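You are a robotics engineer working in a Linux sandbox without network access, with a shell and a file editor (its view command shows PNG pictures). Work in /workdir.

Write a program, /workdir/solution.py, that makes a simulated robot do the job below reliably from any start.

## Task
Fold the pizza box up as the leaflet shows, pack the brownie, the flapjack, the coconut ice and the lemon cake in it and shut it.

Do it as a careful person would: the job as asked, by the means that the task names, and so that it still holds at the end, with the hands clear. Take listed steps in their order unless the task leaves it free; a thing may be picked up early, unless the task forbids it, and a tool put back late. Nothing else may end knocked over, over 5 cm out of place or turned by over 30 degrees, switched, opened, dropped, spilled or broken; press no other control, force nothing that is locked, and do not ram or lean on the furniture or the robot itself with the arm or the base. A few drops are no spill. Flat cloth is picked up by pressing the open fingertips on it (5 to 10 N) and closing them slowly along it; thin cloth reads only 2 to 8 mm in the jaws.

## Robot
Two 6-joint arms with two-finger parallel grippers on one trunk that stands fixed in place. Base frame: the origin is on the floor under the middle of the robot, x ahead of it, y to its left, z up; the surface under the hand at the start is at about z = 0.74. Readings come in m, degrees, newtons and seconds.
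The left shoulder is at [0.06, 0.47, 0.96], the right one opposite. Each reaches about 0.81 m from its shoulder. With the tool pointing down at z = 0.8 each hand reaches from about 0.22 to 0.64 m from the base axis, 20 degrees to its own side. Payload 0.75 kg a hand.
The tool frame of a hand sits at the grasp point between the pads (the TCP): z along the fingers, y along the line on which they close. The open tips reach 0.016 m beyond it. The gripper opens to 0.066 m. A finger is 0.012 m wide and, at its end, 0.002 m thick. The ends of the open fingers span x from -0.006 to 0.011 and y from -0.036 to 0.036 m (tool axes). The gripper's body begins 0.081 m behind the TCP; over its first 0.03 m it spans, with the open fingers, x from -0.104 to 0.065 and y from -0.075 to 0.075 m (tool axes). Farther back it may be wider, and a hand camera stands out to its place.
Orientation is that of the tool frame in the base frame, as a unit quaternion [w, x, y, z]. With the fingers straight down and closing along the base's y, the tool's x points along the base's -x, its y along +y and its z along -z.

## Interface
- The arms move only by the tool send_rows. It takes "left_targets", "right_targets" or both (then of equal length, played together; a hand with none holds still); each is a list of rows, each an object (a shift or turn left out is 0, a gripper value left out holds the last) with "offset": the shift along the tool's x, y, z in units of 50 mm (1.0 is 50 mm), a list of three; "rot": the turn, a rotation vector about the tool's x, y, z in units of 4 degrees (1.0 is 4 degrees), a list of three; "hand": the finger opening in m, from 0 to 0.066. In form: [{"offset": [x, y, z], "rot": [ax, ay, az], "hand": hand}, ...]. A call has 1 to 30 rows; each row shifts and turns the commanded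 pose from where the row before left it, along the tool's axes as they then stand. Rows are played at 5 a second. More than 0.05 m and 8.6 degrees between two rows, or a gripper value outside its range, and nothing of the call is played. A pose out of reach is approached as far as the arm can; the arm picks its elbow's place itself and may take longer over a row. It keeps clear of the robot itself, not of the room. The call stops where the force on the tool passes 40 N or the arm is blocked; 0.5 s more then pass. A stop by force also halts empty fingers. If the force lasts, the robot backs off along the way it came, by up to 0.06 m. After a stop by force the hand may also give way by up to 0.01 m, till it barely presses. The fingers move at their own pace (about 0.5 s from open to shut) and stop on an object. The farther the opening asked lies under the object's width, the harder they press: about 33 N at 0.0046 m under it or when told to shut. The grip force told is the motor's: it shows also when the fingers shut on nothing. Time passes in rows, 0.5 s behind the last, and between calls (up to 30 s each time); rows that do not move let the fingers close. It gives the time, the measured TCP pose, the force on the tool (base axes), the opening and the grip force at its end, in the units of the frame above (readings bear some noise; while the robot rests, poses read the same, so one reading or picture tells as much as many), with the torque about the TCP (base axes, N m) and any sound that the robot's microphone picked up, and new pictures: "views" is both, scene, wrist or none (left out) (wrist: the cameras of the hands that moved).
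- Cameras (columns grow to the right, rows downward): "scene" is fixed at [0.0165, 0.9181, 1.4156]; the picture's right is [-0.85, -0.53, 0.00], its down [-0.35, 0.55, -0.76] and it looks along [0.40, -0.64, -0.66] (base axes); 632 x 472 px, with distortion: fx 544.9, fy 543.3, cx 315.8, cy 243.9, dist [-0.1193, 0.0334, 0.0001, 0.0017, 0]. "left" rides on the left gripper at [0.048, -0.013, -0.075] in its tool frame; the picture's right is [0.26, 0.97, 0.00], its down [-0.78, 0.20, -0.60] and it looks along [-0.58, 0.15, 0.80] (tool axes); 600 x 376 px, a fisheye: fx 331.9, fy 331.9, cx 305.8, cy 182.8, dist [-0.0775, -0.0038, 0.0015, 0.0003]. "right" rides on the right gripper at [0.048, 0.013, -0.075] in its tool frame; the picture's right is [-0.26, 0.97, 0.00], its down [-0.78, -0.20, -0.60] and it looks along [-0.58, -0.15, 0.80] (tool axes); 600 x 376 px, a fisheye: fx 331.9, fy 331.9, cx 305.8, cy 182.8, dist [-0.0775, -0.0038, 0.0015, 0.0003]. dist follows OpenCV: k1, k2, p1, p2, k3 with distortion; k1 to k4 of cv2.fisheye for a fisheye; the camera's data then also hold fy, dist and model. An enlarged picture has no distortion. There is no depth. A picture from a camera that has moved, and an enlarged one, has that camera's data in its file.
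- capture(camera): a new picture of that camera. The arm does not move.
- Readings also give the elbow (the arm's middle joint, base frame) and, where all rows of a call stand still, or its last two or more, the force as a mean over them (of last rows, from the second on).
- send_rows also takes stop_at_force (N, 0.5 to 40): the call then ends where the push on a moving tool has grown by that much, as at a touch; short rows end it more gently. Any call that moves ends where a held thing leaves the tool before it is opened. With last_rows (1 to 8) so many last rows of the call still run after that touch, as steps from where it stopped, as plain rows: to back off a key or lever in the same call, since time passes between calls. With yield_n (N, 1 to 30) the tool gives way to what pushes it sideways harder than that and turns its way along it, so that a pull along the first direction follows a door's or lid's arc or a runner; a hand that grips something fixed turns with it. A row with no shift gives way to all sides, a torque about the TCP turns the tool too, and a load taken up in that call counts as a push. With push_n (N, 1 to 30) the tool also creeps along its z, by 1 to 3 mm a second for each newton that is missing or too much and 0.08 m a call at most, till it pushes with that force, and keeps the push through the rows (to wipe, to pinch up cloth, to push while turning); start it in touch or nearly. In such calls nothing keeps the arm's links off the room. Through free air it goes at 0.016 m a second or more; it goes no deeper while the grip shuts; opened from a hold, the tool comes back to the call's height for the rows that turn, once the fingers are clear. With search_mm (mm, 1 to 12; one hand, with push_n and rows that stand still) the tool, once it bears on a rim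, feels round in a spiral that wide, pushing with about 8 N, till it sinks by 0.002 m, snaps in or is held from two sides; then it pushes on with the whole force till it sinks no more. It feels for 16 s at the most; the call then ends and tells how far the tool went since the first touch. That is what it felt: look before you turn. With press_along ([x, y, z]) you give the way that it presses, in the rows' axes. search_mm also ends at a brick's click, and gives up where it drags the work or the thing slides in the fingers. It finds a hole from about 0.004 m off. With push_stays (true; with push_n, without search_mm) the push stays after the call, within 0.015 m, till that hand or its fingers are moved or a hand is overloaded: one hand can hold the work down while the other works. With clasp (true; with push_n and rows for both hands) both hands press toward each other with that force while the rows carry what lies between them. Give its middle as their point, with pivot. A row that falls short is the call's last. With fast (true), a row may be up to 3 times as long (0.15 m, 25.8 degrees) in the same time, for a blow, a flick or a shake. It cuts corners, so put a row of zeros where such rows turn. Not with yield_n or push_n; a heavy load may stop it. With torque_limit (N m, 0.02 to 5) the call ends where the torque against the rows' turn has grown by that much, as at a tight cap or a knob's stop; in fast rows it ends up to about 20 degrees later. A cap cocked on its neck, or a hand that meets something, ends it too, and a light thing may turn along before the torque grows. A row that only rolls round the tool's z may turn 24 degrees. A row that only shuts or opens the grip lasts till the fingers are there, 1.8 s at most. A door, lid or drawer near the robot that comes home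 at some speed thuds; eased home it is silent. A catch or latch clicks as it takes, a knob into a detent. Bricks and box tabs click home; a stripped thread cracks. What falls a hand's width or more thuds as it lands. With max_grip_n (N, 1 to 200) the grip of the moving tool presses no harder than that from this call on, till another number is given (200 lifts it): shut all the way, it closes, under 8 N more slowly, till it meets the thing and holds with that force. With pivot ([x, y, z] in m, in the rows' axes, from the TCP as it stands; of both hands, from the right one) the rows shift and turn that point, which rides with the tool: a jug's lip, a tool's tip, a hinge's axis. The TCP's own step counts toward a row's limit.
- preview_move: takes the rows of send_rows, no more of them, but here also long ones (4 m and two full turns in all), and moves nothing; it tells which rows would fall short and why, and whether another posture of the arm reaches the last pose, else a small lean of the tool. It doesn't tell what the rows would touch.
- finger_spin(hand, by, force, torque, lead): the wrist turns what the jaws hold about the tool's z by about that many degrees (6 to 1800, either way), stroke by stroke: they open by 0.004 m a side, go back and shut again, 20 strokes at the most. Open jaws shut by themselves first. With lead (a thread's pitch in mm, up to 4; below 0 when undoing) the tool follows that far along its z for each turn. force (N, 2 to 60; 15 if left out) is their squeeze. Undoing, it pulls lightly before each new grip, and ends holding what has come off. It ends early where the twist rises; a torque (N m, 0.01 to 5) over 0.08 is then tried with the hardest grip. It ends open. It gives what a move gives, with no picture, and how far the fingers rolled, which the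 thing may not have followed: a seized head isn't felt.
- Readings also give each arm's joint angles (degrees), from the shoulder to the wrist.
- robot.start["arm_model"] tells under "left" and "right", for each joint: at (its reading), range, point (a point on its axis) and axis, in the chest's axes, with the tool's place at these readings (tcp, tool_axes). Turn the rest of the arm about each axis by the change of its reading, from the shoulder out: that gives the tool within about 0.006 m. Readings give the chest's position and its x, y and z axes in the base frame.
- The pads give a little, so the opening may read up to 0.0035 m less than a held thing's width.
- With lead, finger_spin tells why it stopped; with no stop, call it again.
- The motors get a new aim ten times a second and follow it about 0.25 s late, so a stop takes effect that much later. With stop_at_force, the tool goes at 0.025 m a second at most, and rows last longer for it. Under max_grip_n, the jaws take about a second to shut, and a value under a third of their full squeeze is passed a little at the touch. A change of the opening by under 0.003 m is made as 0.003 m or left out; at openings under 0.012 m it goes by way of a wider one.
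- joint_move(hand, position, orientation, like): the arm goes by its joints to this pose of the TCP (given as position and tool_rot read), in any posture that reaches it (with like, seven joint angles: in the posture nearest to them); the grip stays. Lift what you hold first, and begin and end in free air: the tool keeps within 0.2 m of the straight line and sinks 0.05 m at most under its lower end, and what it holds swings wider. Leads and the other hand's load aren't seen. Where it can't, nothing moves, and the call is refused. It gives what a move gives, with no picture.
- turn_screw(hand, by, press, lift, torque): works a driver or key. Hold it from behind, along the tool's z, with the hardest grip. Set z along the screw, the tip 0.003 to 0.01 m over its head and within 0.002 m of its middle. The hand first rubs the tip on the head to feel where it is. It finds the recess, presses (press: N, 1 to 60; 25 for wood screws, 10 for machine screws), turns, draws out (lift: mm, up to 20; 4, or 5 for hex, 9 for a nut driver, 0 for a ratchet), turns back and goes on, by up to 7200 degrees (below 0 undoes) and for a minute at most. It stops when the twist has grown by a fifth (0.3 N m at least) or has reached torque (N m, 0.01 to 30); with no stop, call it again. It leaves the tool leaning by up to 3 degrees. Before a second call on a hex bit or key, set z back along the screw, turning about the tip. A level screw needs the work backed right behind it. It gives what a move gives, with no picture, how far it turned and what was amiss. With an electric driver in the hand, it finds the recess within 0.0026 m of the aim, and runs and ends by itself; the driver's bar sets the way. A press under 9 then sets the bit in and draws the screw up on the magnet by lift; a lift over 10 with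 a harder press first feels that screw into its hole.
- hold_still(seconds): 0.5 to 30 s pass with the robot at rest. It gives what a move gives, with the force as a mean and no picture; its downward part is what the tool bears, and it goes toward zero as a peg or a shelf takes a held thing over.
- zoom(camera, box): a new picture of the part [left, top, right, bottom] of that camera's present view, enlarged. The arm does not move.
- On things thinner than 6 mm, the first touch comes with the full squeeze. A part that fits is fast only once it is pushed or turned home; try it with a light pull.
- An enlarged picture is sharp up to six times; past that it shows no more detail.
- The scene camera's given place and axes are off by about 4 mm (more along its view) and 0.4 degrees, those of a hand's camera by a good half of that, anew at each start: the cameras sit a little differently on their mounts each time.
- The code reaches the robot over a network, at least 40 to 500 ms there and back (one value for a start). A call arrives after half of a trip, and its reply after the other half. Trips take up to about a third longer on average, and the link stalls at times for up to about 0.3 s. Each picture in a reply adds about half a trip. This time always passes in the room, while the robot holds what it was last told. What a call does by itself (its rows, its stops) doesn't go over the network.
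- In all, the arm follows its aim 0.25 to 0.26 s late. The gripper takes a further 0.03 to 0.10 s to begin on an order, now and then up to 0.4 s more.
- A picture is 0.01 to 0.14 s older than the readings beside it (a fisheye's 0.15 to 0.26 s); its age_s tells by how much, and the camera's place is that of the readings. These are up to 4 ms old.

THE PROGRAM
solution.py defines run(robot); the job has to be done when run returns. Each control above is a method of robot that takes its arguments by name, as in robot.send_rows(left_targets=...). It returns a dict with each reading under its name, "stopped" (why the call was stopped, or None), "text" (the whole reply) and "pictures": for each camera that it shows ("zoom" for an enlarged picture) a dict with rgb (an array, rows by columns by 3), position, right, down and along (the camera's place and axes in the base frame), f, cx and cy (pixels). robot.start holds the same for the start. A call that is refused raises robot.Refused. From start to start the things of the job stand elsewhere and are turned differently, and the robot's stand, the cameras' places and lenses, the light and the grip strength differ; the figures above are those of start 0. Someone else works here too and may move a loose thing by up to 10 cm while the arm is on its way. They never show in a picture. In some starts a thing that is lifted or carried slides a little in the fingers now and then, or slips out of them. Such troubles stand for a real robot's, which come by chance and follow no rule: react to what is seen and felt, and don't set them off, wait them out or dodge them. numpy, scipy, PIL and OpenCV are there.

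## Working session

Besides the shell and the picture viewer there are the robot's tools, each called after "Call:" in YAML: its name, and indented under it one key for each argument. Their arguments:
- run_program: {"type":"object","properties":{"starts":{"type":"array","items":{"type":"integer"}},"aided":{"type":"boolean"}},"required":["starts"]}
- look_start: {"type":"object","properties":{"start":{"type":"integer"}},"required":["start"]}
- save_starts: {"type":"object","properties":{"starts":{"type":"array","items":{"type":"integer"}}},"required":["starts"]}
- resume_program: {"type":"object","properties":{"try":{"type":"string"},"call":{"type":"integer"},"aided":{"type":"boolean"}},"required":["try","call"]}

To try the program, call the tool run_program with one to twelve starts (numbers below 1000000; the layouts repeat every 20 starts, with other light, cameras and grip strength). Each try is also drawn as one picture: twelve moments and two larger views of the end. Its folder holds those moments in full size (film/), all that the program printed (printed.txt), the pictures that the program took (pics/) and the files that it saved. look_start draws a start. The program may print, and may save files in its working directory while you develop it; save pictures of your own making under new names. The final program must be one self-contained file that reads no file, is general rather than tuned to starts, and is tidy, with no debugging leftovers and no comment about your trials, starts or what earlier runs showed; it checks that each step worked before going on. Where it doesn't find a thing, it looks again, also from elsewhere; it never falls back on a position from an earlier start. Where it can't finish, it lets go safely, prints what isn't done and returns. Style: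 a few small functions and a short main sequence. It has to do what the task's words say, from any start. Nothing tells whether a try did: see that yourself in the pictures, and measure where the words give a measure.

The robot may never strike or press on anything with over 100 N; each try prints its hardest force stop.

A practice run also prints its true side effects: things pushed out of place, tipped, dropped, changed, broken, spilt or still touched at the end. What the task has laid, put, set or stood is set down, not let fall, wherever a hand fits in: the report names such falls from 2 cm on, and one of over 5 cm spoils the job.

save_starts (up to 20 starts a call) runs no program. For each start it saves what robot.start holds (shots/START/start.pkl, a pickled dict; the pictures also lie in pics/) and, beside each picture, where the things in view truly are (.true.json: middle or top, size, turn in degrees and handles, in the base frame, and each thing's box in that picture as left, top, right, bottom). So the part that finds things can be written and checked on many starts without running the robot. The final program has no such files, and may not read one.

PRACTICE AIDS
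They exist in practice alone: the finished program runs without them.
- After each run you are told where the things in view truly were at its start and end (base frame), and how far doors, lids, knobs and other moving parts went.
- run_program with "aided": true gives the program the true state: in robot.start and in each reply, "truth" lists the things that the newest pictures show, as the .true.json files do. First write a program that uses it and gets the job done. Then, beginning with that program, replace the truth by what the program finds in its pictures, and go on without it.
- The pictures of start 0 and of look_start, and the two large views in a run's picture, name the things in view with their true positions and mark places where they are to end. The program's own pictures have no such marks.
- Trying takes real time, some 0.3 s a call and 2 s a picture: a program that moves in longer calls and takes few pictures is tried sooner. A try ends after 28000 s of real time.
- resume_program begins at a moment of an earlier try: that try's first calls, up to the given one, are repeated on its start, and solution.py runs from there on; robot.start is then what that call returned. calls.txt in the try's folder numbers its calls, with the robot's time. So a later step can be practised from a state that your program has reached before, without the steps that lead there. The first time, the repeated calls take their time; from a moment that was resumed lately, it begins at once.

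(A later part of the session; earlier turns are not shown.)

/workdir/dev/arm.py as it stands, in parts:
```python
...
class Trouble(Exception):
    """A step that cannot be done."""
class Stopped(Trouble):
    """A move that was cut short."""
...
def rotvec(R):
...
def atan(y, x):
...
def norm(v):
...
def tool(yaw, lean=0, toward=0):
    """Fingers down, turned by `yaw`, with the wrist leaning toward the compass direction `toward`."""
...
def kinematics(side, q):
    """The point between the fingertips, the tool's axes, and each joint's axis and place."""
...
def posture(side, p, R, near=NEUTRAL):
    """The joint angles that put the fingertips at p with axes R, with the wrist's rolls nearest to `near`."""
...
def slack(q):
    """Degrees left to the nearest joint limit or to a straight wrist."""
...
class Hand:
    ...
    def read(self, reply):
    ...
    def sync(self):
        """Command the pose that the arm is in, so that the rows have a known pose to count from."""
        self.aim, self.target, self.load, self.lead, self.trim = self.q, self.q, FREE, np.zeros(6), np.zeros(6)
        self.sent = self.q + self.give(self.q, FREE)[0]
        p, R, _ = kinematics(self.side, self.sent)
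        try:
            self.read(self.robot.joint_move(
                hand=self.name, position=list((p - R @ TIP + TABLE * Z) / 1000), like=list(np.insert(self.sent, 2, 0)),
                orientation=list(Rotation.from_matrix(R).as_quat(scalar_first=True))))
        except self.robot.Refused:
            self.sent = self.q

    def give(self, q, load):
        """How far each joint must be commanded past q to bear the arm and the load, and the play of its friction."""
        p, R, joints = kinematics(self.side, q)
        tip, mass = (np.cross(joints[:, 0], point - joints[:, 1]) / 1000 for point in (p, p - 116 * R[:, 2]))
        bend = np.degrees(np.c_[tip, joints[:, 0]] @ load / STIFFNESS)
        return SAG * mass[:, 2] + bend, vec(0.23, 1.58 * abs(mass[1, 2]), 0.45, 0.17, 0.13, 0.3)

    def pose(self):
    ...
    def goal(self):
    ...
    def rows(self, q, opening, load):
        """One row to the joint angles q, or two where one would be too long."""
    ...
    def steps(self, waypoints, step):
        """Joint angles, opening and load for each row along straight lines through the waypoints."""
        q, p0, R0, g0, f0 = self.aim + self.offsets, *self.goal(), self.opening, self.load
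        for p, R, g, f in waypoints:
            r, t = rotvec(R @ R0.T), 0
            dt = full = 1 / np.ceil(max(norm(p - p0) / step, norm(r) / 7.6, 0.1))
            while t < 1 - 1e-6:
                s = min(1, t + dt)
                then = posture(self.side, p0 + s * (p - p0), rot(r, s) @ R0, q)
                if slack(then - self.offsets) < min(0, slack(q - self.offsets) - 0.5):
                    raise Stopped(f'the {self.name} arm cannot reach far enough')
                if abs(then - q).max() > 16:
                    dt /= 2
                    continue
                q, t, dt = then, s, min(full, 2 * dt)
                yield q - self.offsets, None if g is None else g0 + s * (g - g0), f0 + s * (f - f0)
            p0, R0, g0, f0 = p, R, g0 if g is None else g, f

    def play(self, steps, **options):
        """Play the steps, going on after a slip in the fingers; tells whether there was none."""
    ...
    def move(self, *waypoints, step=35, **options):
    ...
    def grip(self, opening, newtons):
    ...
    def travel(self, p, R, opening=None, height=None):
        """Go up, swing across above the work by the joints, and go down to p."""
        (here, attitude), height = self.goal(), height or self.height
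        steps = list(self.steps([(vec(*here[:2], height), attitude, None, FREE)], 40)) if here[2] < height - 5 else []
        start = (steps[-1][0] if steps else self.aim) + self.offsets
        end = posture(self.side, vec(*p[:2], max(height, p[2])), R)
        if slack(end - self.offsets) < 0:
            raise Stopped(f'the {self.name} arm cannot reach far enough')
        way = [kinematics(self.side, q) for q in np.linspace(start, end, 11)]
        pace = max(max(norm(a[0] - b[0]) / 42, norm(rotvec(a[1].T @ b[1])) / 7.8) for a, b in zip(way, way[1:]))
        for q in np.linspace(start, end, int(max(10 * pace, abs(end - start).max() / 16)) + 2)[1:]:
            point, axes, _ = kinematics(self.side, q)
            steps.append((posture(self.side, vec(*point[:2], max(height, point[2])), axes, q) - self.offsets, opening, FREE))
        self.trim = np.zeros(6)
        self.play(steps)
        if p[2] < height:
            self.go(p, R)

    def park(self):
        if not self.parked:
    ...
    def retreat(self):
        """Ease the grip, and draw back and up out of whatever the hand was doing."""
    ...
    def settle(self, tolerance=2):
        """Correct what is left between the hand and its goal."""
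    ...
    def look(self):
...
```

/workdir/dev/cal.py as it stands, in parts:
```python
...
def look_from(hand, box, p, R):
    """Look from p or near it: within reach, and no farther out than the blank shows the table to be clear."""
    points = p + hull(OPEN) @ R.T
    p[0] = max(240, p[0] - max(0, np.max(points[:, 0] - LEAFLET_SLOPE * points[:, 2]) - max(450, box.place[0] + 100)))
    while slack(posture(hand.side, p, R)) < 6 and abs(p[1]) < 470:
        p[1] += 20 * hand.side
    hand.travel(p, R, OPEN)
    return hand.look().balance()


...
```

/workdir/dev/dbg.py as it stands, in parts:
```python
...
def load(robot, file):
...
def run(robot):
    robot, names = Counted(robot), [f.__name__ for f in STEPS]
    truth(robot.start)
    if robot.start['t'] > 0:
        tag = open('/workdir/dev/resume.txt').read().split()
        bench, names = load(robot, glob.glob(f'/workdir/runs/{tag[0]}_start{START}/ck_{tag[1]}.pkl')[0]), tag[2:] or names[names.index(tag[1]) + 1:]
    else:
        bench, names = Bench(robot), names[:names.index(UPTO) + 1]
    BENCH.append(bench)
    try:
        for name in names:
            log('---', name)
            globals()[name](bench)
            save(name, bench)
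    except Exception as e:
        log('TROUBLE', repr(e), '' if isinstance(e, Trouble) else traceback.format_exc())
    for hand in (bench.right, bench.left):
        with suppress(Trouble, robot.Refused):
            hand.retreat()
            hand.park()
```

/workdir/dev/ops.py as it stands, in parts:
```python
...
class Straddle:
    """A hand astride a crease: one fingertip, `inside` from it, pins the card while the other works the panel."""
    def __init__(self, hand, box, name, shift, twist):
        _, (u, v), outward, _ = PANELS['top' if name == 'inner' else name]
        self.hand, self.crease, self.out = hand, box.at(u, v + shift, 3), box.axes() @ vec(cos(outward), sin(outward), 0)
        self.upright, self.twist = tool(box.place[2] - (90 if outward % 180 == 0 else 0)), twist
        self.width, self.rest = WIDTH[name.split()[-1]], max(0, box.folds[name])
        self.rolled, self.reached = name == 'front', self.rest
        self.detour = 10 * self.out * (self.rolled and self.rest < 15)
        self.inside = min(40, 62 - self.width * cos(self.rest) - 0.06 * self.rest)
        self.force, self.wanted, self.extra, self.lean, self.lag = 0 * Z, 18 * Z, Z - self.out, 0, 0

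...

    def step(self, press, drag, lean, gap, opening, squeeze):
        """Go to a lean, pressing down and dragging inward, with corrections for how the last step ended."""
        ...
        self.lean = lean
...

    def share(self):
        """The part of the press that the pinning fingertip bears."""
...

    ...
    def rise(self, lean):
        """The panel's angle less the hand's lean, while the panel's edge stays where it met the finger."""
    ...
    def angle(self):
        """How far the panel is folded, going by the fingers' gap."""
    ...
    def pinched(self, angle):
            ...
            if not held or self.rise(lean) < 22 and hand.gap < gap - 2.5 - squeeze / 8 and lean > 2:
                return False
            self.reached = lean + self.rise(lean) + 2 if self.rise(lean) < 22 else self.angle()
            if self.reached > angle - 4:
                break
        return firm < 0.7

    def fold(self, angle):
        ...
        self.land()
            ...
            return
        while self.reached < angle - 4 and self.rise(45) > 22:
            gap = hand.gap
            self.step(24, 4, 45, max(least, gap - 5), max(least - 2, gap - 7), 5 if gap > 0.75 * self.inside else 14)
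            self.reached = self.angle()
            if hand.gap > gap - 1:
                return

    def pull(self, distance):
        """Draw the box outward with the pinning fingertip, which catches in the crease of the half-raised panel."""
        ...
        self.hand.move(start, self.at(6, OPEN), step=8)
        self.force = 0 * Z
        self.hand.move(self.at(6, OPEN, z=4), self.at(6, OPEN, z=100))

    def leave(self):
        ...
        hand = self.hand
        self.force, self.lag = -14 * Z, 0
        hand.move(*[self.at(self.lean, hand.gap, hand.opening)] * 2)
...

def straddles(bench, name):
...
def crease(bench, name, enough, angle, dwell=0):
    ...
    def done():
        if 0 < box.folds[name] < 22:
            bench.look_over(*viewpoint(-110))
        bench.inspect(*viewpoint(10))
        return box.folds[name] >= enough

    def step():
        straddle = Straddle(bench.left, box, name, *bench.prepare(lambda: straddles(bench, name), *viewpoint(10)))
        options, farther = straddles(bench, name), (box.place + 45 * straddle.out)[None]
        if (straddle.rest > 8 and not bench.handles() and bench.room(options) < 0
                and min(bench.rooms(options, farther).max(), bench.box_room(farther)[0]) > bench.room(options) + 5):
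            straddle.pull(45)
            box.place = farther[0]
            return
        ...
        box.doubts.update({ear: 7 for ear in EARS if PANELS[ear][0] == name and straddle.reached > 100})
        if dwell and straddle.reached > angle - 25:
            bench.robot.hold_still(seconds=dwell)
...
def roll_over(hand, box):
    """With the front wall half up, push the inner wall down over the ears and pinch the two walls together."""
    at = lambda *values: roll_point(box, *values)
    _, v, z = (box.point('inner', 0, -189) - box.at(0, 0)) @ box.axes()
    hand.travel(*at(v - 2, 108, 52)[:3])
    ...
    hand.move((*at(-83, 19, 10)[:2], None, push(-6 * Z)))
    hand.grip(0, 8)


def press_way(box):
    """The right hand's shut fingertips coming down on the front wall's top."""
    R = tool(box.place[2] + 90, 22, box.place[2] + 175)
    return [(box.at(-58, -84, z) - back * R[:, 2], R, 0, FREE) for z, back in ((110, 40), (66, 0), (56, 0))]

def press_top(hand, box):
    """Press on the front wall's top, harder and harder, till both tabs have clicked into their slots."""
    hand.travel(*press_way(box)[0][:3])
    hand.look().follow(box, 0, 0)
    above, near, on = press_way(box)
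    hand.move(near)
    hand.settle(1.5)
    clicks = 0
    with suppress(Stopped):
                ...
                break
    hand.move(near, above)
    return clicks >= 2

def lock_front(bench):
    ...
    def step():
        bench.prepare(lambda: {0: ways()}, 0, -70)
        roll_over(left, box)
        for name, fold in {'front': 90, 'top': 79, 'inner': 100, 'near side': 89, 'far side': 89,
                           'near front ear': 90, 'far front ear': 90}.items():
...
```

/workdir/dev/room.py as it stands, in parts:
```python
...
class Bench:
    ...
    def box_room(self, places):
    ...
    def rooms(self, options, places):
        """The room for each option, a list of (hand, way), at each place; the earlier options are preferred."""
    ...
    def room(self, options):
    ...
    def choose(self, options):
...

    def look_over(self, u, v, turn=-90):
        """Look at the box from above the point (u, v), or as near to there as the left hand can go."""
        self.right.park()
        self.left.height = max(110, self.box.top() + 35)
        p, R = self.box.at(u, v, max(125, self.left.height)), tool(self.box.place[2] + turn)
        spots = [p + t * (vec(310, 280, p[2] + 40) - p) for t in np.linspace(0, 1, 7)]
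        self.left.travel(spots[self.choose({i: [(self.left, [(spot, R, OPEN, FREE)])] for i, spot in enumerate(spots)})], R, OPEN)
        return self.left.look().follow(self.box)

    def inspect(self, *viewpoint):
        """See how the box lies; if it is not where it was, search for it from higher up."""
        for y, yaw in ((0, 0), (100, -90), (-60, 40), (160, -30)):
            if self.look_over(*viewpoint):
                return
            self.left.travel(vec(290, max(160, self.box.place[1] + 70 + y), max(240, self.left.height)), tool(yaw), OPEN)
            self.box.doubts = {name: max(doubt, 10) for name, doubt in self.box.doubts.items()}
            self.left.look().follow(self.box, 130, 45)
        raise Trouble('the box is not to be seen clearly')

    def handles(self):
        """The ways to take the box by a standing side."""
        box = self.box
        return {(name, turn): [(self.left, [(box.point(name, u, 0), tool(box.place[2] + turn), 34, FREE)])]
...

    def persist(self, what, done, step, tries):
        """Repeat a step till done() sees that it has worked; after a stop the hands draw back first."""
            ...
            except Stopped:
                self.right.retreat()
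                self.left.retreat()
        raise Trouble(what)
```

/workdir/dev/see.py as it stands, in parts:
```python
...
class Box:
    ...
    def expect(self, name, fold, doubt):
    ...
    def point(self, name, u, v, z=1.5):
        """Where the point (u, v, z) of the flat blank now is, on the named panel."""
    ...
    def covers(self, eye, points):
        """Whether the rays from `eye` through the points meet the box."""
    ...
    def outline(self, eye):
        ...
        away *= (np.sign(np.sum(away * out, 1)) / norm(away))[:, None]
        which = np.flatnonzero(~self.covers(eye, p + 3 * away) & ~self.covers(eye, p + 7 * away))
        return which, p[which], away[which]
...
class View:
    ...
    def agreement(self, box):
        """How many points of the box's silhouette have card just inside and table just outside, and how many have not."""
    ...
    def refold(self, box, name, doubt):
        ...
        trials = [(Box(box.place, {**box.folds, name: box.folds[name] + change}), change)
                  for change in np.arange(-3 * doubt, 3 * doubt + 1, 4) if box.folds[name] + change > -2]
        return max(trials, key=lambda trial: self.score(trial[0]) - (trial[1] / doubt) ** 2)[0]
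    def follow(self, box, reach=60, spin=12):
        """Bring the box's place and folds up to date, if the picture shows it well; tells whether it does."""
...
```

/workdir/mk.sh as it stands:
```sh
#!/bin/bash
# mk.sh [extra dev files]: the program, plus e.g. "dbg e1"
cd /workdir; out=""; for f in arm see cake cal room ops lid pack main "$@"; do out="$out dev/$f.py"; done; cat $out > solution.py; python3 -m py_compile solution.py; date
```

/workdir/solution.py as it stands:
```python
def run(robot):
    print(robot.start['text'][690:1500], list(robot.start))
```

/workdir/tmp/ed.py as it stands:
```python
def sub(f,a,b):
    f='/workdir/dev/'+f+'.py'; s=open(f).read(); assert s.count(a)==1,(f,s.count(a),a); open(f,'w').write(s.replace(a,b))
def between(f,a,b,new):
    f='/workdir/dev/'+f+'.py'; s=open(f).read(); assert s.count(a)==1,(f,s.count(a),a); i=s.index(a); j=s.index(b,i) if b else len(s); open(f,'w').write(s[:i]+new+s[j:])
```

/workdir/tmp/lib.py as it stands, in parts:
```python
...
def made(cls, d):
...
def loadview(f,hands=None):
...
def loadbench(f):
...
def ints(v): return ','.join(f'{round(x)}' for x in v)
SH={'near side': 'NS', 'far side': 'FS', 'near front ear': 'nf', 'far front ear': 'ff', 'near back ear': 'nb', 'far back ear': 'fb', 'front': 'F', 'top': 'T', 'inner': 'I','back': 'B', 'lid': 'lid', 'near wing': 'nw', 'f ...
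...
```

Call:
resume_program:
  try: "060_start12"
  call: 102

```text
start 12: the program ran to its end; ended at 170 s after 0 calls; force stops 0; side effects: none; picture: runs/062_start12/film.png
truly, at the start (base frame, m): pizza box middle [0.294, 0.282, 0.741], turned 30.0 degrees; brownie middle [0.269, -0.095, 0.759], turned 129.0 degrees; pizza box inside top [0.293, 0.284, 0.743], turned 30.0 degrees; flapjack middle [0.324, -0.161, 0.759], turned 131.0 degrees; coconut ice middle [0.346, -0.031, 0.759], turned 133.0 degrees; lemon cake middle [0.401, -0.097, 0.759], turned 130.0 degrees; square cake slab middle [0.335, -0.096, 0.744], turned 130.0 degrees; pizza box right front ear middle [0.45, 0.237, 0.741], turned to -0.0 degrees (shut 90.0, open 0.0); pizza box front wall middle [0.353, 0.181, 0.741], turned to -0.0 degrees (shut 90.0, open 0.0); pizza box right side middle [0.391, 0.338, 0.741], turned to -0.0 degrees (shut 90.0, open 0.0); pizza box wall top middle [0.367, 0.156, 0.741], turned to -0.0 degrees (shut 90.0, open 0.0); pizza box inner wall middle [0.382, 0.131, 0.741], turned to -0.0 degrees (shut 90.0, open 0.0); pizza box left front ear middle [0.256, 0.124, 0.741], turned to -0.0 degrees (shut 90.0, open 0.0); pizza box left side middle [0.197, 0.226, 0.741], turned to 0.0 degrees (shut 90.0, open 0.0); pizza box right back ear middle [0.332, 0.439, 0.741], turned to 0.0 degrees (shut 90.0, open 0.0); pizza box back wall middle [0.235, 0.383, 0.741], turned to -0.0 degrees (shut 90.0, open 0.0)
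truly, at the end (base frame, m): pizza box middle [0.287, 0.262, 0.741], turned 38.0 degrees; brownie middle [0.269, -0.095, 0.759], turned 129.0 degrees; pizza box inside top [0.286, 0.263, 0.743], turned 38.0 degrees; flapjack middle [0.324, -0.161, 0.759], turned 131.0 degrees; coconut ice middle [0.346, -0.031, 0.759], turned 133.0 degrees; lemon cake middle [0.401, -0.097, 0.759], turned 130.0 degrees; pizza box right side middle [0.375, 0.331, 0.747], turned to 11.3 degrees (shut 90.0, open 0.0); pizza box right front ear middle [0.448, 0.239, 0.747], turned to 0.2 degrees (shut 90.0, open 0.0); pizza box right back ear middle [0.303, 0.423, 0.747], turned to 0.1 degrees (shut 90.0, open 0.0); pizza box front wall middle [0.36, 0.17, 0.742], turned to 0.1 degrees (shut 90.0, open 0.0); pizza box back wall middle [0.215, 0.354, 0.741], turned to -0.0 degrees (shut 90.0, open 0.0); pizza box wall top middle [0.378, 0.147, 0.742], turned to -0.1 degrees (shut 90.0, open 0.0); pizza box inner wall middle [0.396, 0.125, 0.742], turned to -0.0 degrees (shut 90.0, open 0.0); pizza box left side middle [0.199, 0.192, 0.742], turned to 0.1 degrees (shut 90.0, open 0.0); pizza box left front ear middle [0.272, 0.1, 0.742], turned to 0.1 degrees (shut 90.0, open 0.0); pizza box right lid wing middle [0.223, 0.508, 0.742], turned to 0.1 degrees (shut 90.0, open 0.0)
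truly, parts that move: pizza box right front ear turns from 90 (shut) to 0 (open) degrees: -0 at the start, -0 to 0.2 on the way, 0.2 at the end; pizza box front wall turns from 90 (shut) to 0 (open) degrees: -0 at the start, -0 to 0.1 on the way, 0.1 at the end; pizza box right side turns from 90 (shut) to 0 (open) degrees: -0 at the start, -0 to 11.3 on the way, 11.3 at the end; pizza box wall top turns from 90 (shut) to 0 (open) degrees: -0 at the start, -0.1 to -0 on the way, -0.1 at the end; pizza box inner wall turns from 90 (shut) to 0 (open) degrees: -0 at the start, -0 to -0 on the way, -0 at the end; pizza box left front ear turns from 90 (shut) to 0 (open) degrees: -0 at the start, -0 to 0.1 on the way, 0.1 at the end; pizza box left side turns from 90 (shut) to 0 (open) degrees: 0 at the start, 0 to 0.1 on the way, 0.1 at the end; pizza box right back ear turns from 90 (shut) to 0 (open) degrees: 0 at the start, 0 to 0.1 on the way, 0.1 at the end
.0, 0.9597]
chest axes: [[1.0, 0.0, 0.0], [0.0, 1.0, 0.0], [0.0, 0.0, 1.0]] ['stopped', 'text', 't', 'left_position', 'left_tool_rot', 'left_ft_force', 'left_moment', 'left_opening', 'left_gripper_force', 'left_joint angles', 'left_elbow', 'right_position', 'right_tool_rot', 'right_ft_force', 'right_moment', 'right_opening', 'right_gripper_force', 'right_joint angles', 'right_elbow', "left joints allow a turn about the tool's z of", 'chest position', 'chest axes', 'pictures', 'arm_model']
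```

```bash
cd /workdir && awk '/--- lock_front/{f=1} f' runs/060_start3/log.txt | sed 's/ M[-0-9,]* a[-0-9,]*//' | cut -c1-190 | sed -n 9,46p
```

```text
l#490 @337,291,29 e1,2,0 F2,-1,5 g2.0/26 nf=86 NS=88 [411,247,-29]
l#491 @265,146,29 e1,1,0 F-2,3,2 g2.0/26 [350,141,-1]
l#492 @265,146,29 e0,0,-1 F-2,2,0 g21.8/0 nf=82 NS=81
l#493 @265,146,79 e0,0,-1 F0,0,-2 g21.8/0
l#494 @360,76,125 e1,3,-2 F-2,2,-1 g66.0/0
l#495 @360,76,125 e1,3,-2 F-2,3,0 g66.0/0
  seen 496 [350,141,-1] e5,2,0 n73,4 F=53(+4) T=5(-5) I=75(+28) NS=81(-7) nf=82 nb=98 FS=78 ff=80 fb=98
  room 20 32 
l#497 @383,28,110 e-1,0,-2 F-4,5,0 g52.0/0
l#498 @383,28,108 e-1,0,-6 F1,-2,0 g52.0/0
l#499 @384,44,60 e1,3,-6 F3,-6,0 g49.1/0 I=81 [350,143,-1]
l#500 @384,68,53 e2,13,-20 F3,-4,-2 g43.3/0 F=41 I=93 ff=77 [344,194,2]
l#501 @384,64,58 e-1,5,-10 F-3,3,0 g40.4/0 I=83 ff=74 [343,189,1]
l#502 @384,60,36 e0,5,-13 F0,0,1 g27.8/0 F=19 I=94 ff=52 [344,196,2]
l#503 @384,55,20 e3,6,-5 F-2,5,6 g20.0/13 T=11 I=85 FS=73 [358,195,-2 tilt1]
l#504 @384,55,20 e3,5,-5 F0,3,8 g19.8/20 [358,194,-2 tilt1]
l#505 @384,54,19 e3,5,-4 F-2,5,7 g19.8/20
l#506 @384,54,19 e3,5,-5 F-4,5,6 g20.2/9 ff=51
r#507 @281,61,147 e-4,1,2 F-2,-3,0 g0.0/18 [359,193,-2 tilt1]
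r#508 @281,61,147 e-3,2,2 F0,-2,-1 g0.0/18
  UNSEEN 509 [359,193,-2] e-4,-50,1 n74,40 F=19(+71) T=12(+67) I=85(+15) NS=80(+9) nf=81(+9) nb=97 FS=73(+16) ff=51(+39) fb=98
r#510 @296,60,66 e0,0,1 F-1,0,1 g0.0/18
r#511 @296,60,66 e1,0,0 F-2,-4,0 g0.0/18
r#512 @296,60,56 e-8,-5,-14 F0,0,1 g0.0/19 I=87
r#513 @296,60,56 e-18,-10,-31 F1,1,2 g0.0/18 F=17 [361,194,-3 tilt1]
r#514 @296,60,56 e-24,-13,-41 F2,1,3 g0.0/18 F=14 T=8 I=91 ff=47 [361,195,-4 tilt1]
  REACH 515 ["ow 1 (row 1: the arm would meet the robot's body; short by 0.008 m and 2.0 degrees)"]
  STOPPED the right arm was held up
r#516 @272,47,14 e0,-1,0 F-2,-3,0 g0.0/18
r#517 @281,61,147 e-1,1,0 F0,1,-2 g0.0/18
l#518 @384,54,19 e2,2,-7 F0,0,1 g30.2/0 T=5 ff=50 [361,197,-4]
l#519 @384,54,115 e-1,1,-2 F0,0,-2 g30.2/0 F=27 T=3 I=82 ff=64 [361,192,-4]
  REACH 520 ['ow 3 (row 3: the arm would meet the other arm; short by 0.025 m and 4.0 degrees)']
  REFUSED joint_move it found no way there; nothing moved
  STOPPED the right arm was held up
r#521 @344,-15,178 e0,0,0 F2,5,0 g65.8/0
  REACH 522 ['ow 1 (row 1: the arm would meet the other arm; short by 0.048 m and 7.0 degrees)']
  REFUSED joint_move it found no way there; nothing moved
```

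```bash
cd /workdir && grep -B6 -E 'STOP [0-9]+ .*passed its limit' runs/060_start7/log.txt | sed 's/ M[-0-9,]* a/ a/; s/(left hand).*//' | cut -c1-90; echo; for n in 3 4 12 16 7; do grep -B11 -E 'reached [0-9]+ from [0-3]$' runs/060_start$n/log.txt | awk '/^l#/{printf "%s %s| ", $4, $7} /reached/{print $0}' ; done
```

```text
l#96 @423,241,1 e1,2,1 F1,-4,19 a15,-9 g65.9/1
l#97 @421,240,1 e0,2,1 F1,0,15 a13,-8 g61.1/6
l#98 @421,240,1 e0,2,1 F1,0,14 a13,-8 g61.1/5
l#99 @421,240,2 e1,3,1 F2,1,28 a13,-9 g60.7/9
l#100 @420,240,3 e0,3,1 F7,4,29 a6,-1 g60.7/11 FS=6
l#101 @420,240,4 e-4,2,0 F11,10,34 a-3,15 g60.7/16 [313,198,25]
  STOP 102 stopped in row 1 
--
l#174 @277,131,1 e0,-1,1 F3,4,17 a-4,8 g65.1/0
l#175 @277,131,1 e0,-1,1 F0,2,30 a-8,13 g65.9/0
l#176 @279,132,1 e1,-1,1 F-1,1,18 a-6,11 g61.1/1
l#177 @279,132,1 e1,-1,1 F-1,0,23 a-7,12 g60.7/6
l#178 @280,132,2 e0,-1,1 F-2,1,28 a-6,6 g60.7/8
l#179 @280,132,3 e0,-1,0 F-7,-4,27 a-2,-1 g59.9/9 NS=2
  STOP 180 stopped in row 1 
--
l#190 @284,135,1 e-1,3,1 F3,4,25 a-2,10 g65.1/0
l#191 @284,135,1 e-1,2,1 F-1,4,27 a-5,11 g65.9/0
l#192 @286,135,1 e-2,2,1 F-2,2,19 a-3,13 g62.2/0
l#193 @286,135,1 e0,2,1 F-2,3,21 a-3,12 g59.2/7
l#194 @288,136,2 e-2,2,1 F-4,-1,30 a-3,13 g59.2/8
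l#195 @288,136,3 e-1,2,0 F-7,-2,26 a3,2 g58.8/11 [384,164,15]
  STOP 196 stopped in row 1 
--
l#231 @305,146,1 e-1,3,1 F2,6,24 a-1,10 g65.1/0
l#232 @305,146,1 e-1,2,1 F-2,5,25 a-4,12 g65.9/0
l#233 @307,147,1 e0,2,1 F0,2,22 a-3,13 g60.3/0
l#234 @307,147,1 e0,2,1 F-1,2,24 a-2,14 g59.9/6
l#235 @308,147,2 e-1,2,1 F-4,1,32 a-2,13 g59.6/8
l#236 @309,147,3 e-1,2,0 F-8,-2,27 a6,2 g59.6/11 NS=3
  STOP 237 stopped in row 1 

F4,-2,14 g65.8/0| F2,-1,17 g62.0/6| F2,-1,17 g62.0/6| F2,1,29 g61.9/8| F9,4,30 g61.7/10| F13,8,29 g61.5/16| F13,7,32 g61.4/15| F12,6,31 g61.0/18| F11,5,31 g58.6/13| F13,6,32 g58.1/14| F8,2,33 g47.3/0|   reached 25 from 0
F2,4,20 g64.6/0| F-1,3,24 g65.9/1| F-3,2,23 g60.5/0| F-3,3,25 g60.1/6| F-4,0,32 g60.1/7| F-7,-6,27 g59.7/9| F-9,-7,26 g57.1/9| F-7,-4,31 g56.7/26| F-9,-7,28 g56.7/16| F-5,-4,30 g56.4/15| F-8,-8,38 g44.5/0|   reached 19 from 0
F-1,2,23 g60.5/1| F-1,1,21 g59.8/5| F-2,0,29 g59.7/7| F-7,-3,28 g59.5/10| F-9,-7,26 g59.4/15| F-10,-7,28 g59.2/15| F-8,-5,29 g58.9/14| F-9,-6,30 g58.5/15| F-8,-7,30 g58.1/14| F-6,-5,32 g57.5/13| F-5,-4,34 g56.6/10|   reached 42 from 3
F1,-3,17 g61.0/1| F-1,-2,15 g60.1/5| F2,-5,27 g59.9/8| F-2,-10,28 g59.7/9| F-5,-13,30 g59.5/16| F-5,-14,32 g59.4/15| F-5,-11,34 g59.0/26| F-3,-12,32 g58.8/15| F-1,-11,33 g56.2/13| F0,-11,34 g55.6/15| F2,-9,34 g54.9/12|   reached 37 from 0
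F0,3,20 g65.3/0| F3,1,19 g60.5/2| F3,2,19 g57.3/6| F-3,-7,21 g56.4/10| F-5,-8,23 g56.3/10| F-1,-9,27 g56.2/9| F0,-6,27 g56.0/9| F-2,-3,36 g55.8/8| F1,-3,32 g55.8/8| F0,-1,33 g55.6/8| F0,-4,29 g55.6/8|   reached 49 from 0
F0,0,18 g65.3/0| F3,-2,18 g65.3/0| F1,0,20 g61.4/4| F2,-1,18 g59.3/7| F6,-4,28 g59.3/7| F10,-2,30 g59.3/10| F15,0,31 g59.0/17| F14,-2,30 g58.8/16| F13,1,30 g58.5/16| F11,-1,32 g58.2/15| F10,-1,34 g51.2/0|   reached 19 from 0
F2,-2,18 g60.8/4| F4,-2,18 g60.6/7| F2,0,32 g60.6/10| F9,-1,31 g60.3/9| F14,-1,30 g60.3/16| F15,-1,31 g59.8/16| F14,-1,32 g59.5/15| F13,-1,32 g59.3/14| F11,0,33 g58.5/17| F14,-1,32 g56.2/14| F9,-4,32 g54.9/12|   reached 42 from 3
F-1,4,23 g66.0/0| F-3,2,25 g66.0/0| F-1,3,24 g61.4/2| F-1,4,26 g61.1/7| F-4,1,33 g61.1/6| F-6,-2,25 g60.8/9| F-12,-2,27 g59.8/14| F-12,0,28 g59.8/16| F-10,-1,30 g59.5/15| F-13,-1,32 g59.0/16| F-8,-6,28 g49.4/0|   reached 19 from 0
F-3,3,25 g60.8/0| F-2,4,25 g59.8/6| F-3,1,32 g59.8/6| F-8,-2,27 g59.3/10| F-12,-2,27 g59.3/16| F-13,2,32 g59.0/15| F-13,0,31 g58.8/16| F-11,0,29 g58.2/15| F-11,0,32 g57.7/16| F-10,-3,34 g56.9/14| F-6,-1,33 g55.4/11|   reached 42 from 3
F1,-2,19 g65.1/0| F1,1,17 g60.9/3| F2,0,15 g60.2/6| F5,0,27 g60.2/6| F6,6,30 g59.8/9| F9,10,33 g59.8/16| F10,8,32 g58.8/15| F10,6,34 g58.8/14| F8,7,36 g58.1/15| F10,6,34 g57.7/13| F4,2,35 g50.0/0|   reached 25 from 0
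F-4,1,22 g60.2/2| F-4,3,26 g59.8/7| F-3,1,29 g59.8/6| F-8,-2,26 g59.8/9| F-12,-3,28 g59.5/15| F-12,-2,32 g59.2/16| F-12,-2,28 g59.2/15| F-8,0,30 g58.4/16| F-11,-3,33 g58.1/15| F-11,-3,33 g57.4/12| F-8,1,34 g56.3/12|   reached 39 from 0
F-3,3,1 g66.0/0| F-10,8,22 g64.5/0| F1,-2,17 g65.3/0| F3,-3,16 g63.0/11| F3,-3,14 g63.0/6| F4,-4,30 g63.0/9| F9,-1,30 g62.8/12| F14,2,29 g62.5/14| F13,2,32 g62.2/17| F13,-2,32 g62.0/16| F9,1,34 g54.2/0|   reached 14 from 0
F-8,7,22 g64.5/0| F1,-5,17 g65.0/0| F4,-3,16 g62.0/5| F4,-3,16 g62.0/5| F4,-2,27 g61.7/8| F9,1,28 g61.5/9| F14,2,30 g61.5/14| F13,1,32 g61.0/17| F14,1,33 g60.7/16| F13,1,34 g60.5/15| F10,0,31 g51.0/0|   reached 20 from 1
F3,-2,16 g62.0/6| F3,-2,16 g62.0/6| F5,-3,26 g61.7/9| F10,0,28 g61.5/9| F13,3,30 g61.2/15| F14,3,32 g61.0/18| F12,1,32 g60.7/16| F12,0,33 g60.2/14| F9,0,35 g59.5/17| F1,1,33 g58.3/13| F2,3,34 g57.3/12|   reached 42 from 3
F-9,2,20 g64.4/0| F4,-2,17 g65.1/0| F2,-2,17 g61.4/0| F1,-2,17 g59.9/7| F4,-1,28 g59.9/8| F6,5,29 g59.6/10| F13,7,30 g59.6/16| F13,8,33 g59.2/16| F12,6,32 g58.8/15| F12,2,34 g58.5/17| F10,3,33 g49.6/0|   reached 19 from 0
F-2,1,2 g65.9/0| F-11,3,21 g64.4/0| F1,-4,19 g65.9/1| F1,0,15 g61.1/6| F1,0,14 g61.1/5| F2,1,28 g60.7/9| F7,4,29 g60.7/11| F11,10,34 g60.7/16| F-1,1,0 g59.2/0|   reached 7 from 3
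F0,0,1 g65.9/0| F-1,2,0 g65.9/0| F3,4,17 g65.1/0| F0,2,30 g65.9/0| F-1,1,18 g61.1/1| F-1,0,23 g60.7/6| F-2,1,28 g60.7/8| F-7,-4,27 g59.9/9| F0,-1,-1 g57.7/0|   reached 2 from 0
F1,0,2 g65.9/0| F1,0,2 g65.9/0| F3,4,25 g65.1/0| F-1,4,27 g65.9/0| F-2,2,19 g62.2/0| F-2,3,21 g59.2/7| F-4,-1,30 g59.2/8| F-7,-2,26 g58.8/11| F0,-1,0 g57.0/0|   reached 2 from 0
F2,3,21 g65.1/0| F0,4,24 g65.9/0| F-2,4,24 g60.3/0| F-3,3,24 g59.6/6| F-4,3,32 g59.6/8| F-9,-3,28 g59.2/10| F-11,-3,28 g56.2/8| F-11,-4,29 g55.9/16| F-10,-4,29 g55.9/16| F-10,-3,32 g55.5/15| F-6,-8,28 g45.9/0|   reached 19 from 0
F1,0,0 g65.9/0| F0,-1,1 g65.9/0| F2,6,24 g65.1/0| F-2,5,25 g65.9/0| F0,2,22 g60.3/0| F-1,2,24 g59.9/6| F-4,1,32 g59.6/8| F-8,-2,27 g59.6/11| F1,-1,-1 g58.5/0|   reached 2 from 0
F-2,1,19 g61.4/0| F-1,-1,20 g58.1/6| F-2,2,31 g58.1/8| F-8,-3,24 g57.7/11| F-12,-4,28 g56.2/12| F-11,-3,28 g54.0/16| F-11,-2,31 g54.0/15| F-12,-4,31 g53.6/14| F-9,-5,32 g53.6/16| F-4,-10,33 g52.9/15| F-2,-6,34 g50.3/11|   reached 39 from 0
```

```bash
cd /workdir && cat > tmp/t1.py <<'E'
exec(open('/workdir/tmp/lib.py').read())
b=loadbench('runs/060_start7/ck_survey.pkl'); h=b.left
b.box.place=vec(383,160,16); 
for tw in (0,):
  s=Straddle(h,b.box,'near side',0,tw)
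  h.aim=posture(1,*s.at(-3.7,66,z=20)[:2])-h.offsets; h.target=h.sent=h.aim; h.load=FREE; h.lead=np.zeros(6); h.trim=np.zeros(6); h.opening=66
  for lean,gap,press,drag in ((-3.7,66,14,0),(-3.3,66,20,0),(-3.3,62,18,0),(-2.6,60,30,2),(0,60,32,6),(2,59,33,11),(6,59,34,15),(10,59,34,15),(14,58,34,15)):
    s.force=-press*Z-drag*s.out
    for q,g,f in h.steps([s.at(lean,gap)],8):
        old=h.sent.copy(); r=h.rows(q,g,f)
        p,R,J=kinematics(1,q); Jm=np.c_[np.cross(J[:,0],p-J[:,1])/1000,J[:,0]]
        eq=np.linalg.solve(Jm,np.radians(h.lead)*STIFFNESS)
        mid=[kinematics(1,x) for x in (old,h.sent)]; pm=(mid[0][0]+mid[1][0])/2; Rm=rot(rotvec(mid[1][1]@mid[0][1].T),.5)@mid[0][1]
        dq=posture(1,pm,Rm,old)-(old+h.sent)/2
        print(lean,len(r),'q',q,'sent',h.sent,'leadF',eq[:3],'midF',np.linalg.solve(Jm,np.radians(dq)*STIFFNESS)[:3])
E
python3 tmp/t1.py
```

```text
-3.7 1 q [ 58.8  29.7 108.1  -5.2  43.9 -16.8] sent [ 58.8  29.8 108.3  -4.5  43.7 -16.5] leadF [-0.3  0.3 -7.6] midF [-0.1  0.1  0. ]
-3.7 1 q [ 58.8  30.6 108.1  -5.3  42.9 -16.6] sent [ 58.8  31.2 108.7  -3.8  42.8 -16.4] leadF [-1.1  1.6 -7.6] midF [-0.1  0.2  0.1]
-3.7 1 q [ 58.8  31.6 108.1  -5.4  42.  -16.5] sent [ 58.8  32.5 108.9  -3.2  41.8 -16.3] leadF [-1.   1.4 -7.6] midF [-0.1  0.2  0.1]
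-3.3 1 q [ 58.6  31.6 108.   -4.7  42.1 -17.2] sent [ 58.4  33.  108.4  -1.3  42.2 -17.6] leadF [ 6.  -8.8 -7. ] midF [-0.  0.  0.]
-3.3 1 q [ 58.3  31.6 107.9  -4.7  42.2 -17.5] sent [ 58.1  32.9 108.   -1.7  42.3 -17.9] leadF [  8. -12.  -7.] midF [-0.  0.  0.]
-2.6 1 q [ 57.8  31.7 107.7  -3.6  42.5 -18.8] sent [ 56.6  34.  108.2  -0.8  42.5 -19.3] leadF [  8.2 -12.   -7. ] midF [-0.2  0.3  0.1]
0 1 q [ 56.5  31.8 107.    0.2  43.7 -23.1] sent [ 53.2  34.2 107.5  -1.   43.4 -23.7] leadF [  8.5 -11.9  -6.9] midF [-0.6  0.9  0.2]
2 1 q [ 55.4  32.  106.3   3.1  44.8 -26.2] sent [ 49.7  34.4 106.7  -3.2  44.1 -26.9] leadF [  8.8 -11.8  -6.9] midF [-0.6  0.9  0.3]
6 1 q [ 53.4  32.4 105.1   8.2  47.3 -31.9] sent [ 45.7  34.9 105.3  -3.2  45.9 -32.7] leadF [  9.3 -11.6  -6.8] midF [-1.   1.3  0.3]
10 1 q [ 51.5  33.1 103.6  12.8  50.2 -36.9] sent [ 43.7  35.6 103.8  -0.5  48.3 -37.7] leadF [  9.8 -11.5  -6.8] midF [-0.4  0.6  0.1]
14 1 q [ 49.5  34.1 102.   16.8  53.3 -41.3] sent [ 41.7  36.5 102.1   1.7  51.  -42.1] leadF [ 10.4 -11.3  -6.8] midF [-0.4  0.5  0.1]
```

```bash
cd /workdir && cp -r dev /tmp/dev_v5 && cat > tmp/e.py <<'E'
from ed import *
# arm
between('arm',"        try:\n            self.read(self.robot.joint_move(","    def give(",'''        with suppress(self.robot.Refused):
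            self.read(self.robot.joint_move(
                hand=self.name, position=list((p - R @ TIP + TABLE * Z) / 1000), like=list(np.insert(self.sent, 2, 0)),
                orientation=list(Rotation.from_matrix(R).as_quat(scalar_first=True))))

''')
sub('arm',"norm(r) / 7.6, 0.1))","norm(r) / 7.6, norm(f - f0) / 3.5, 0.1))")
sub('arm',"""                return False
        return True
""","""                return False
        if norm(self.load[:3]) > 12 and norm(self.force) < 4:
            self.sync()
            raise Stopped(f'the {self.name} hand presses on nothing')
        return True
""")
sub('arm',"""        self.play(steps)
        if p[2] < height:""","""        self.play(steps)
        if norm(self.pose()[0] - self.goal()[0]) > 12:
            self.sync()
            self.play(steps[-1:])
        if p[2] < height:""")
# see
sub('see',"which = np.flatnonzero(~self.covers(eye, p + 3 * away) & ~self.covers(eye, p + 7 * away))",
 "inside, outside, farther = self.covers(eye, np.concatenate([p + s * away for s in (-3.5, 3, 7)])).reshape(3, -1)\n        which = np.flatnonzero(inside & ~outside & ~farther)")
sub('see',"if box.folds[name] + change > -2]","if box.folds[name] + change > -20]")
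# cal
sub('cal',"""    while slack(posture(hand.side, p, R)) < 6 and abs(p[1]) < 470:
        p[1] += 20 * hand.side
    hand.travel(p, R, OPEN)
""","""    spots = np.linspace(p, vec(min(p[0], 330), 380 * hand.side, p[2]), 20)
    hand.travel(spots[np.minimum(slack(posture(hand.side, spots, R)), 6).argmax()], R, OPEN)
""")
# room
between('room',"    def look_over(","    def handles(",'''    def look_over(self, u, v, turn=-90):
        """Look at the box from above the point (u, v), or at the same part of it from as near as the left hand can go."""
        self.right.park()
        self.left.height = max(110, self.box.top() + 35)
        p, yaw = self.box.at(u, v, max(125, self.left.height)), self.box.place[2] + turn
        target = p + 70 * vec(cos(yaw), sin(yaw), 0)
        poses = [(spot, tool(atan(*(target - spot)[1::-1]) + swerve), OPEN, FREE)
                 for spot in np.linspace(p, vec(310, 280, p[2] + 40), 7) for swerve in (0, 30, -30)]
        self.left.travel(*poses[self.choose({i: [(self.left, [pose])] for i, pose in enumerate(poses)})][:3])
        return self.left.look().follow(self.box)

    def inspect(self, u, v, turn=-90):
        """See how the box lies; if it is not where it was, search for it from higher up."""
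        for du, dv, y, yaw in ((0, 0, 0, 0), (-40, 40, 100, -90), (40, 70, -60, 40), (0, -50, 160, -30)):
            if self.look_over(u + du, v + dv, turn):
                return
            self.left.travel(vec(290, max(160, self.box.place[1] + 70 + y), max(240, self.left.height)), tool(yaw), OPEN)
            self.box.doubts = {name: max(doubt, 10) for name, doubt in self.box.doubts.items()}
            self.left.look().follow(self.box, 130, 45)
        raise Trouble('the box is not to be seen clearly')

''')
sub('room',"""                self.right.retreat()
                self.left.retreat()
""","""                self.withdraw()
""")
sub('room',"""    def persist(""","""    def withdraw(self):
        \"\"\"Let go with both hands and park them, whichever can go first.\"\"\"
        self.right.retreat()
        self.left.retreat()
        for hand in (self.right, self.left, self.right):
            with suppress(Stopped):
                hand.park()

    def persist(""")
between('main',"    for hand in (bench.right, bench.left):",None,"    bench.withdraw()\n")
between('dbg',"    for hand in (bench.right, bench.left):",None,"    bench.withdraw()\n")
# ops
sub('ops',"self.force, self.wanted, self.extra, self.lean, self.lag = 0 * Z, 18 * Z, Z - self.out, 0, 0",
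 "self.force, self.wanted, self.extra, self.lean, self.lag = 0 * Z, 18 * Z, Z - self.out, 0, 0")
between('ops',"    def step(self, press","    def share(",'''    def slid(self):
        """How far the pinning fingertip has gone inward, with the card or over it."""
        p, R = self.hand.pose()
        return (self.crease - p + R[:, 1] * np.sign(R[:, 1] @ self.out) * self.hand.gap / 2) @ self.out - self.inside

    def step(self, press, drag, lean, gap, opening, squeeze):
        """Go to a lean, pressing down and dragging inward, with corrections for how the last step ended."""
        hand, slid, n = self.hand, self.slid(), self.hand.pose()[1][:, 1]
        wanted = press * Z + max(0, min(drag, 0.36 * hand.force[2]) - 0.3 * max(0, slid - 4)) * self.out
        self.extra = np.clip(self.extra + (0.3, 0.3, 0.5) * (self.wanted - hand.force), (-7, -7, -9), (7, 7, 11))
        self.wanted, self.force = wanted, -wanted - self.extra
        self.lag = np.clip(self.lag + 0.5 * (self.lean - np.degrees(np.arctan(n[2] / (n @ self.out)))), -4, 4) * (lean > 5)
        self.lean = lean
        return hand.move(self.at(lean, gap, opening, np.clip(slid, 0, 12) * sin(lean)), step=8, max_grip_n=squeeze)

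''')
sub('ops',"""            if self.reached > angle - 4:
                break
        return firm < 0.7""","""            if self.reached > angle - 4 or lean > 25 and self.inside + self.slid() < 5:
                return False
        return firm < 0.7""")
sub('ops',"while self.reached < angle - 4 and self.rise(45) > 22:","while self.reached < angle - 4 and self.rise(45) > 31:")
sub('ops',"""            self.step(24, 4, 45, max(least, gap - 5), max(least - 2, gap - 7), 5 if gap > 0.75 * self.inside else 14)
            self.reached = self.angle()
            if hand.gap > gap - 1:""","""            self.step(24, 4, 45, max(least, gap - 5), max(least - 2, gap - 7), 5 if gap > 0.75 * self.inside else 14)
            self.reached = self.angle()
            if hand.gap > gap - 1 or self.inside + self.slid() < 5:""")
between('ops',"        self.force, self.lag = -14 * Z, 0","        self.force = 0 * Z\n        p, *rest = self.at(1, OPEN, z=4)",'''        self.force, self.lag, gap = -10 * Z, 0, hand.gap
        hand.move(self.at(self.lean, gap, hand.opening))
        hand.move(self.at(self.lean, gap + 3), self.at(self.lean / 2, OPEN, max(gap + 3, OPEN - 12)), self.at(1, OPEN),
                  step=12, max_grip_n=200)
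''')
sub('ops',"""        if 0 < box.folds[name] < 22:
            bench.look_over(*viewpoint(-110))
        bench.inspect(*viewpoint(10))
""","""        if 0 < box.folds[name] < 22:
            bench.look_over(*viewpoint(-110))
        if box.folds[name] > 55:
            bench.inspect(*viewpoint(-80))
        if box.folds[name] < 60:
            bench.inspect(*viewpoint(10))
""")
between('ops',"        options, farther = straddles","            straddle.pull(45)",'''        room = lambda place: min(bench.rooms(straddles(bench, name), place[None]).max(), bench.box_room(place[None])[0])
        farther = box.place + 45 * straddle.out
        if straddle.rest > 8 and room(box.place) < min(0, room(farther) - 5):
''')
sub('ops',"box.place = farther[0]","box.place = farther")
sub('ops',"""        if dwell and straddle.reached > angle - 25:""","""        if name == 'front' and straddle.reached > 75:
            box.expect('inner', 74, 3)
        if dwell and straddle.reached > angle - 25:""")
sub('ops',"box.point('inner', 0, -189)","box.point('inner', 0, -184)")
sub('ops',"""    return [(box.at(-58, -84, z) - back * R[:, 2], R, 0, FREE) for z, back in ((110, 40), (66, 0), (56, 0))]""",
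"""    return [(box.at(-58, v, z) - back * R[:, 2], R, 0, FREE)
            for v, z, back in ((-220, 110, 40), (-84, 110, 40), (-84, 66, 0), (-84, 56, 0))]""")
between('ops',"    hand.travel(*press_way(box)[0][:3])","    hand.settle(1.5)\n    clicks",'''    hand.travel(*press_way(box)[0][:3])
    hand.move(press_way(box)[1])
    hand.look().follow(box, 0, 0)
    away, above, near, on = press_way(box)
    hand.move(near)
''')
sub('ops',"    hand.move(near, above)\n","    hand.move(near, above, away)\n")
sub('ops',"""    hand.grip(0, 8)
""","""    hand.grip(0, 8)
    return 4 < hand.gap < 17
""")
sub('ops',"""        roll_over(left, box)
""","""        box.expect('front', box.folds['front'], 12)
        if not roll_over(left, box):
            raise Stopped('the inner wall has not rolled over')
""")
E
cd tmp && python3 e.py && cd .. && grep -n "gap\|g[0-9]" runs/042_start38/log.txt | sed -n 1,22p | cut -c1-130; ./mk.sh dbg e1
```

```text
2:l#597 @385,12,108 e-1,1,-3 F-4,5,0 M-1,-6 a0,2 g51.9/0 F=49 nf=83 I=73 NS=84 ff=79 FS=80 nb=78 fb=80 [356,150,0] 
3:l#598 @386,50,60 e-2,0,3 F1,-4,5 M15,8 a-1,-6 g48.8/0 F=69 nf=86 T=3 I=103 ff=101 [357,152,0] 
4:l#599 @386,74,53 e-1,0,-0 F1,-5,10 M20,4 a14,-18 g42.6/0 F=88 nf=89 ff=129 FS=92 
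5:l#600 @386,70,58 e-1,-1,2 F-2,2,0 M2,-5 a1,-7 g39.9/1 F=77 nf=87 ff=87 FS=82 [357,154,0] 
7:l#602 @386,71,26 e-0,1,0 F-2,3,0 M-4,2 a2,1 g28.2/2 F=90 nf=90 T=12 I=134 NS=88 ff=90 FS=88 [360,151,-1] 
8:l#603 @386,60,20 e2,5,-1 F-4,6,10 M16,-3 a13,-5 g19.2/6 T=32 I=130 [361,150,-1] 
9:l#604 @386,60,20 e2,4,-2 F-2,2,7 M1,8 a10,-5 g15.1/16 T=40 I=128 
10:l#605 @386,60,19 e2,3,-3 F-3,2,7 M-8,-4 a7,-7 g12.0/18 T=47 I=126 [361,149,-1] 
11:l#606 @386,60,19 e2,2,-3 F-3,2,6 M1,-1 a7,-7 g11.7/7 T=52 I=123 
12:r#607 @279,68,186 e-4,3,-6 F-2,-5,-1 M3,4 a-2,0 g0.0/26 T=55 
13:r#608 @302,66,66 e1,-2,-2 F0,0,1 M-2,0 a-3,2 g0.0/27 T=57 I=121 
14:r#609 @302,66,66 e1,-4,-4 F-1,-4,1 M3,0 a-7,1 g0.0/26 
15:r#610 @302,66,66 e2,-1,-2 F-0,-2,0 M-2,1 a-0,-1 g0.0/26 T=59 
16:r#611 @302,66,66 e0,-1,-2 F-1,-4,-0 M3,-4 a-3,-0 g0.0/26 
17:r#612 @302,66,56 e-4,1,1 F1,-3,14 M-16,-11 a5,15 g0.0/26 I=119 [361,150,-1] 
19:r#614 @302,66,56 e-4,2,-1 F3,-3,23 M-21,-18 a16,36 g0.0/25 T=70 I=110 
21:r#616 @302,66,56 e-4,2,-2 F6,0,28 M-23,-22 a26,51 g0.0/26 T=81 I=100 [360,150,-1]  heard: click, click
23:r#619 @297,69,54 e0,0,1 F-1,2,3 M-14,0 a-0,-0 g0.0/26 
25:r#622 @297,68,54 e-0,-1,1 F-1,-2,1 M-2,4 a0,2 g0.0/26 [360,150,-1 tilt1] 
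27:r#624 @302,66,66 e-1,2,3 F-1,-0,-0 M1,1 a1,0 g0.0/26 [360,150,-1] 
28:r#625 @279,68,186 e-1,2,-1 F0,0,-2 M-2,-1 a2,-1 g0.0/26 
29:l#627 @386,60,19 e1,1,-6 F0,1,1 M-1,-1 a8,-8 g30.0/0 T=79 
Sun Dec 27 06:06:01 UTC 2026
```

```bash
cd /workdir && cat > tmp/t2.py <<'E'
exec(open('/workdir/tmp/lib.py').read())
import time
for a in sys.argv[2:]:
    n,c=a.split(':'); v,t,d=loadview(f'/workdir/runs/{sys.argv[1]}_start{n}/view{int(c):04d}.pkl')
    b=made(Box,d['box']); t0=time.time(); ok=v.follow(b)
    print(a,ok,v.agreement(b),v.agreement(t),ints(b.place-t.place),' '.join(f'{SH[k]}={t.folds[k]:.0f}({b.folds[k]-t.folds[k]:+.0f})' for k in b.doubts),round(time.time()-t0,2))
E
python3 tmp/t2.py 060 7:310 16:195 3:496 3:207 4:275; python3 tmp/ov.py 060 7:310 16:195 3:496
```

```text
7:310 False (np.int64(41), np.int64(29)) (np.int64(9), np.int64(144)) 6,-5,0 FS=82(+2) fb=-1(+4) ff=-1(+1) NS=87(-8) nb=-13(+13) nf=-13(+13) 1.16
16:195 True (np.int64(53), np.int64(8)) (np.int64(1), np.int64(41)) -19,-6,3 FS=88(-16) fb=-15(+15) ff=-15(+8) 0.95
3:496 True (np.int64(73), np.int64(4)) (np.int64(27), np.int64(7)) 5,2,0 FS=78(+2) fb=98(+1) ff=80(-0) NS=81(-7) nb=98(+1) nf=82(-2) I=75(+28) F=53(+4) 0.51
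3:207 True (np.int64(132), np.int64(1)) (np.int64(81), np.int64(3)) 2,2,0 FS=82(-1) fb=-0(+5) ff=-0(-0) NS=37(-2) 0.82
4:275 False (np.int64(12), np.int64(1)) (np.int64(0), np.int64(6)) 7,-9,-2 FS=81(-2) fb=-1(+1) ff=-1(+2) NS=82(-4) nb=-1(+1) nf=-1(+0) 0.53
```

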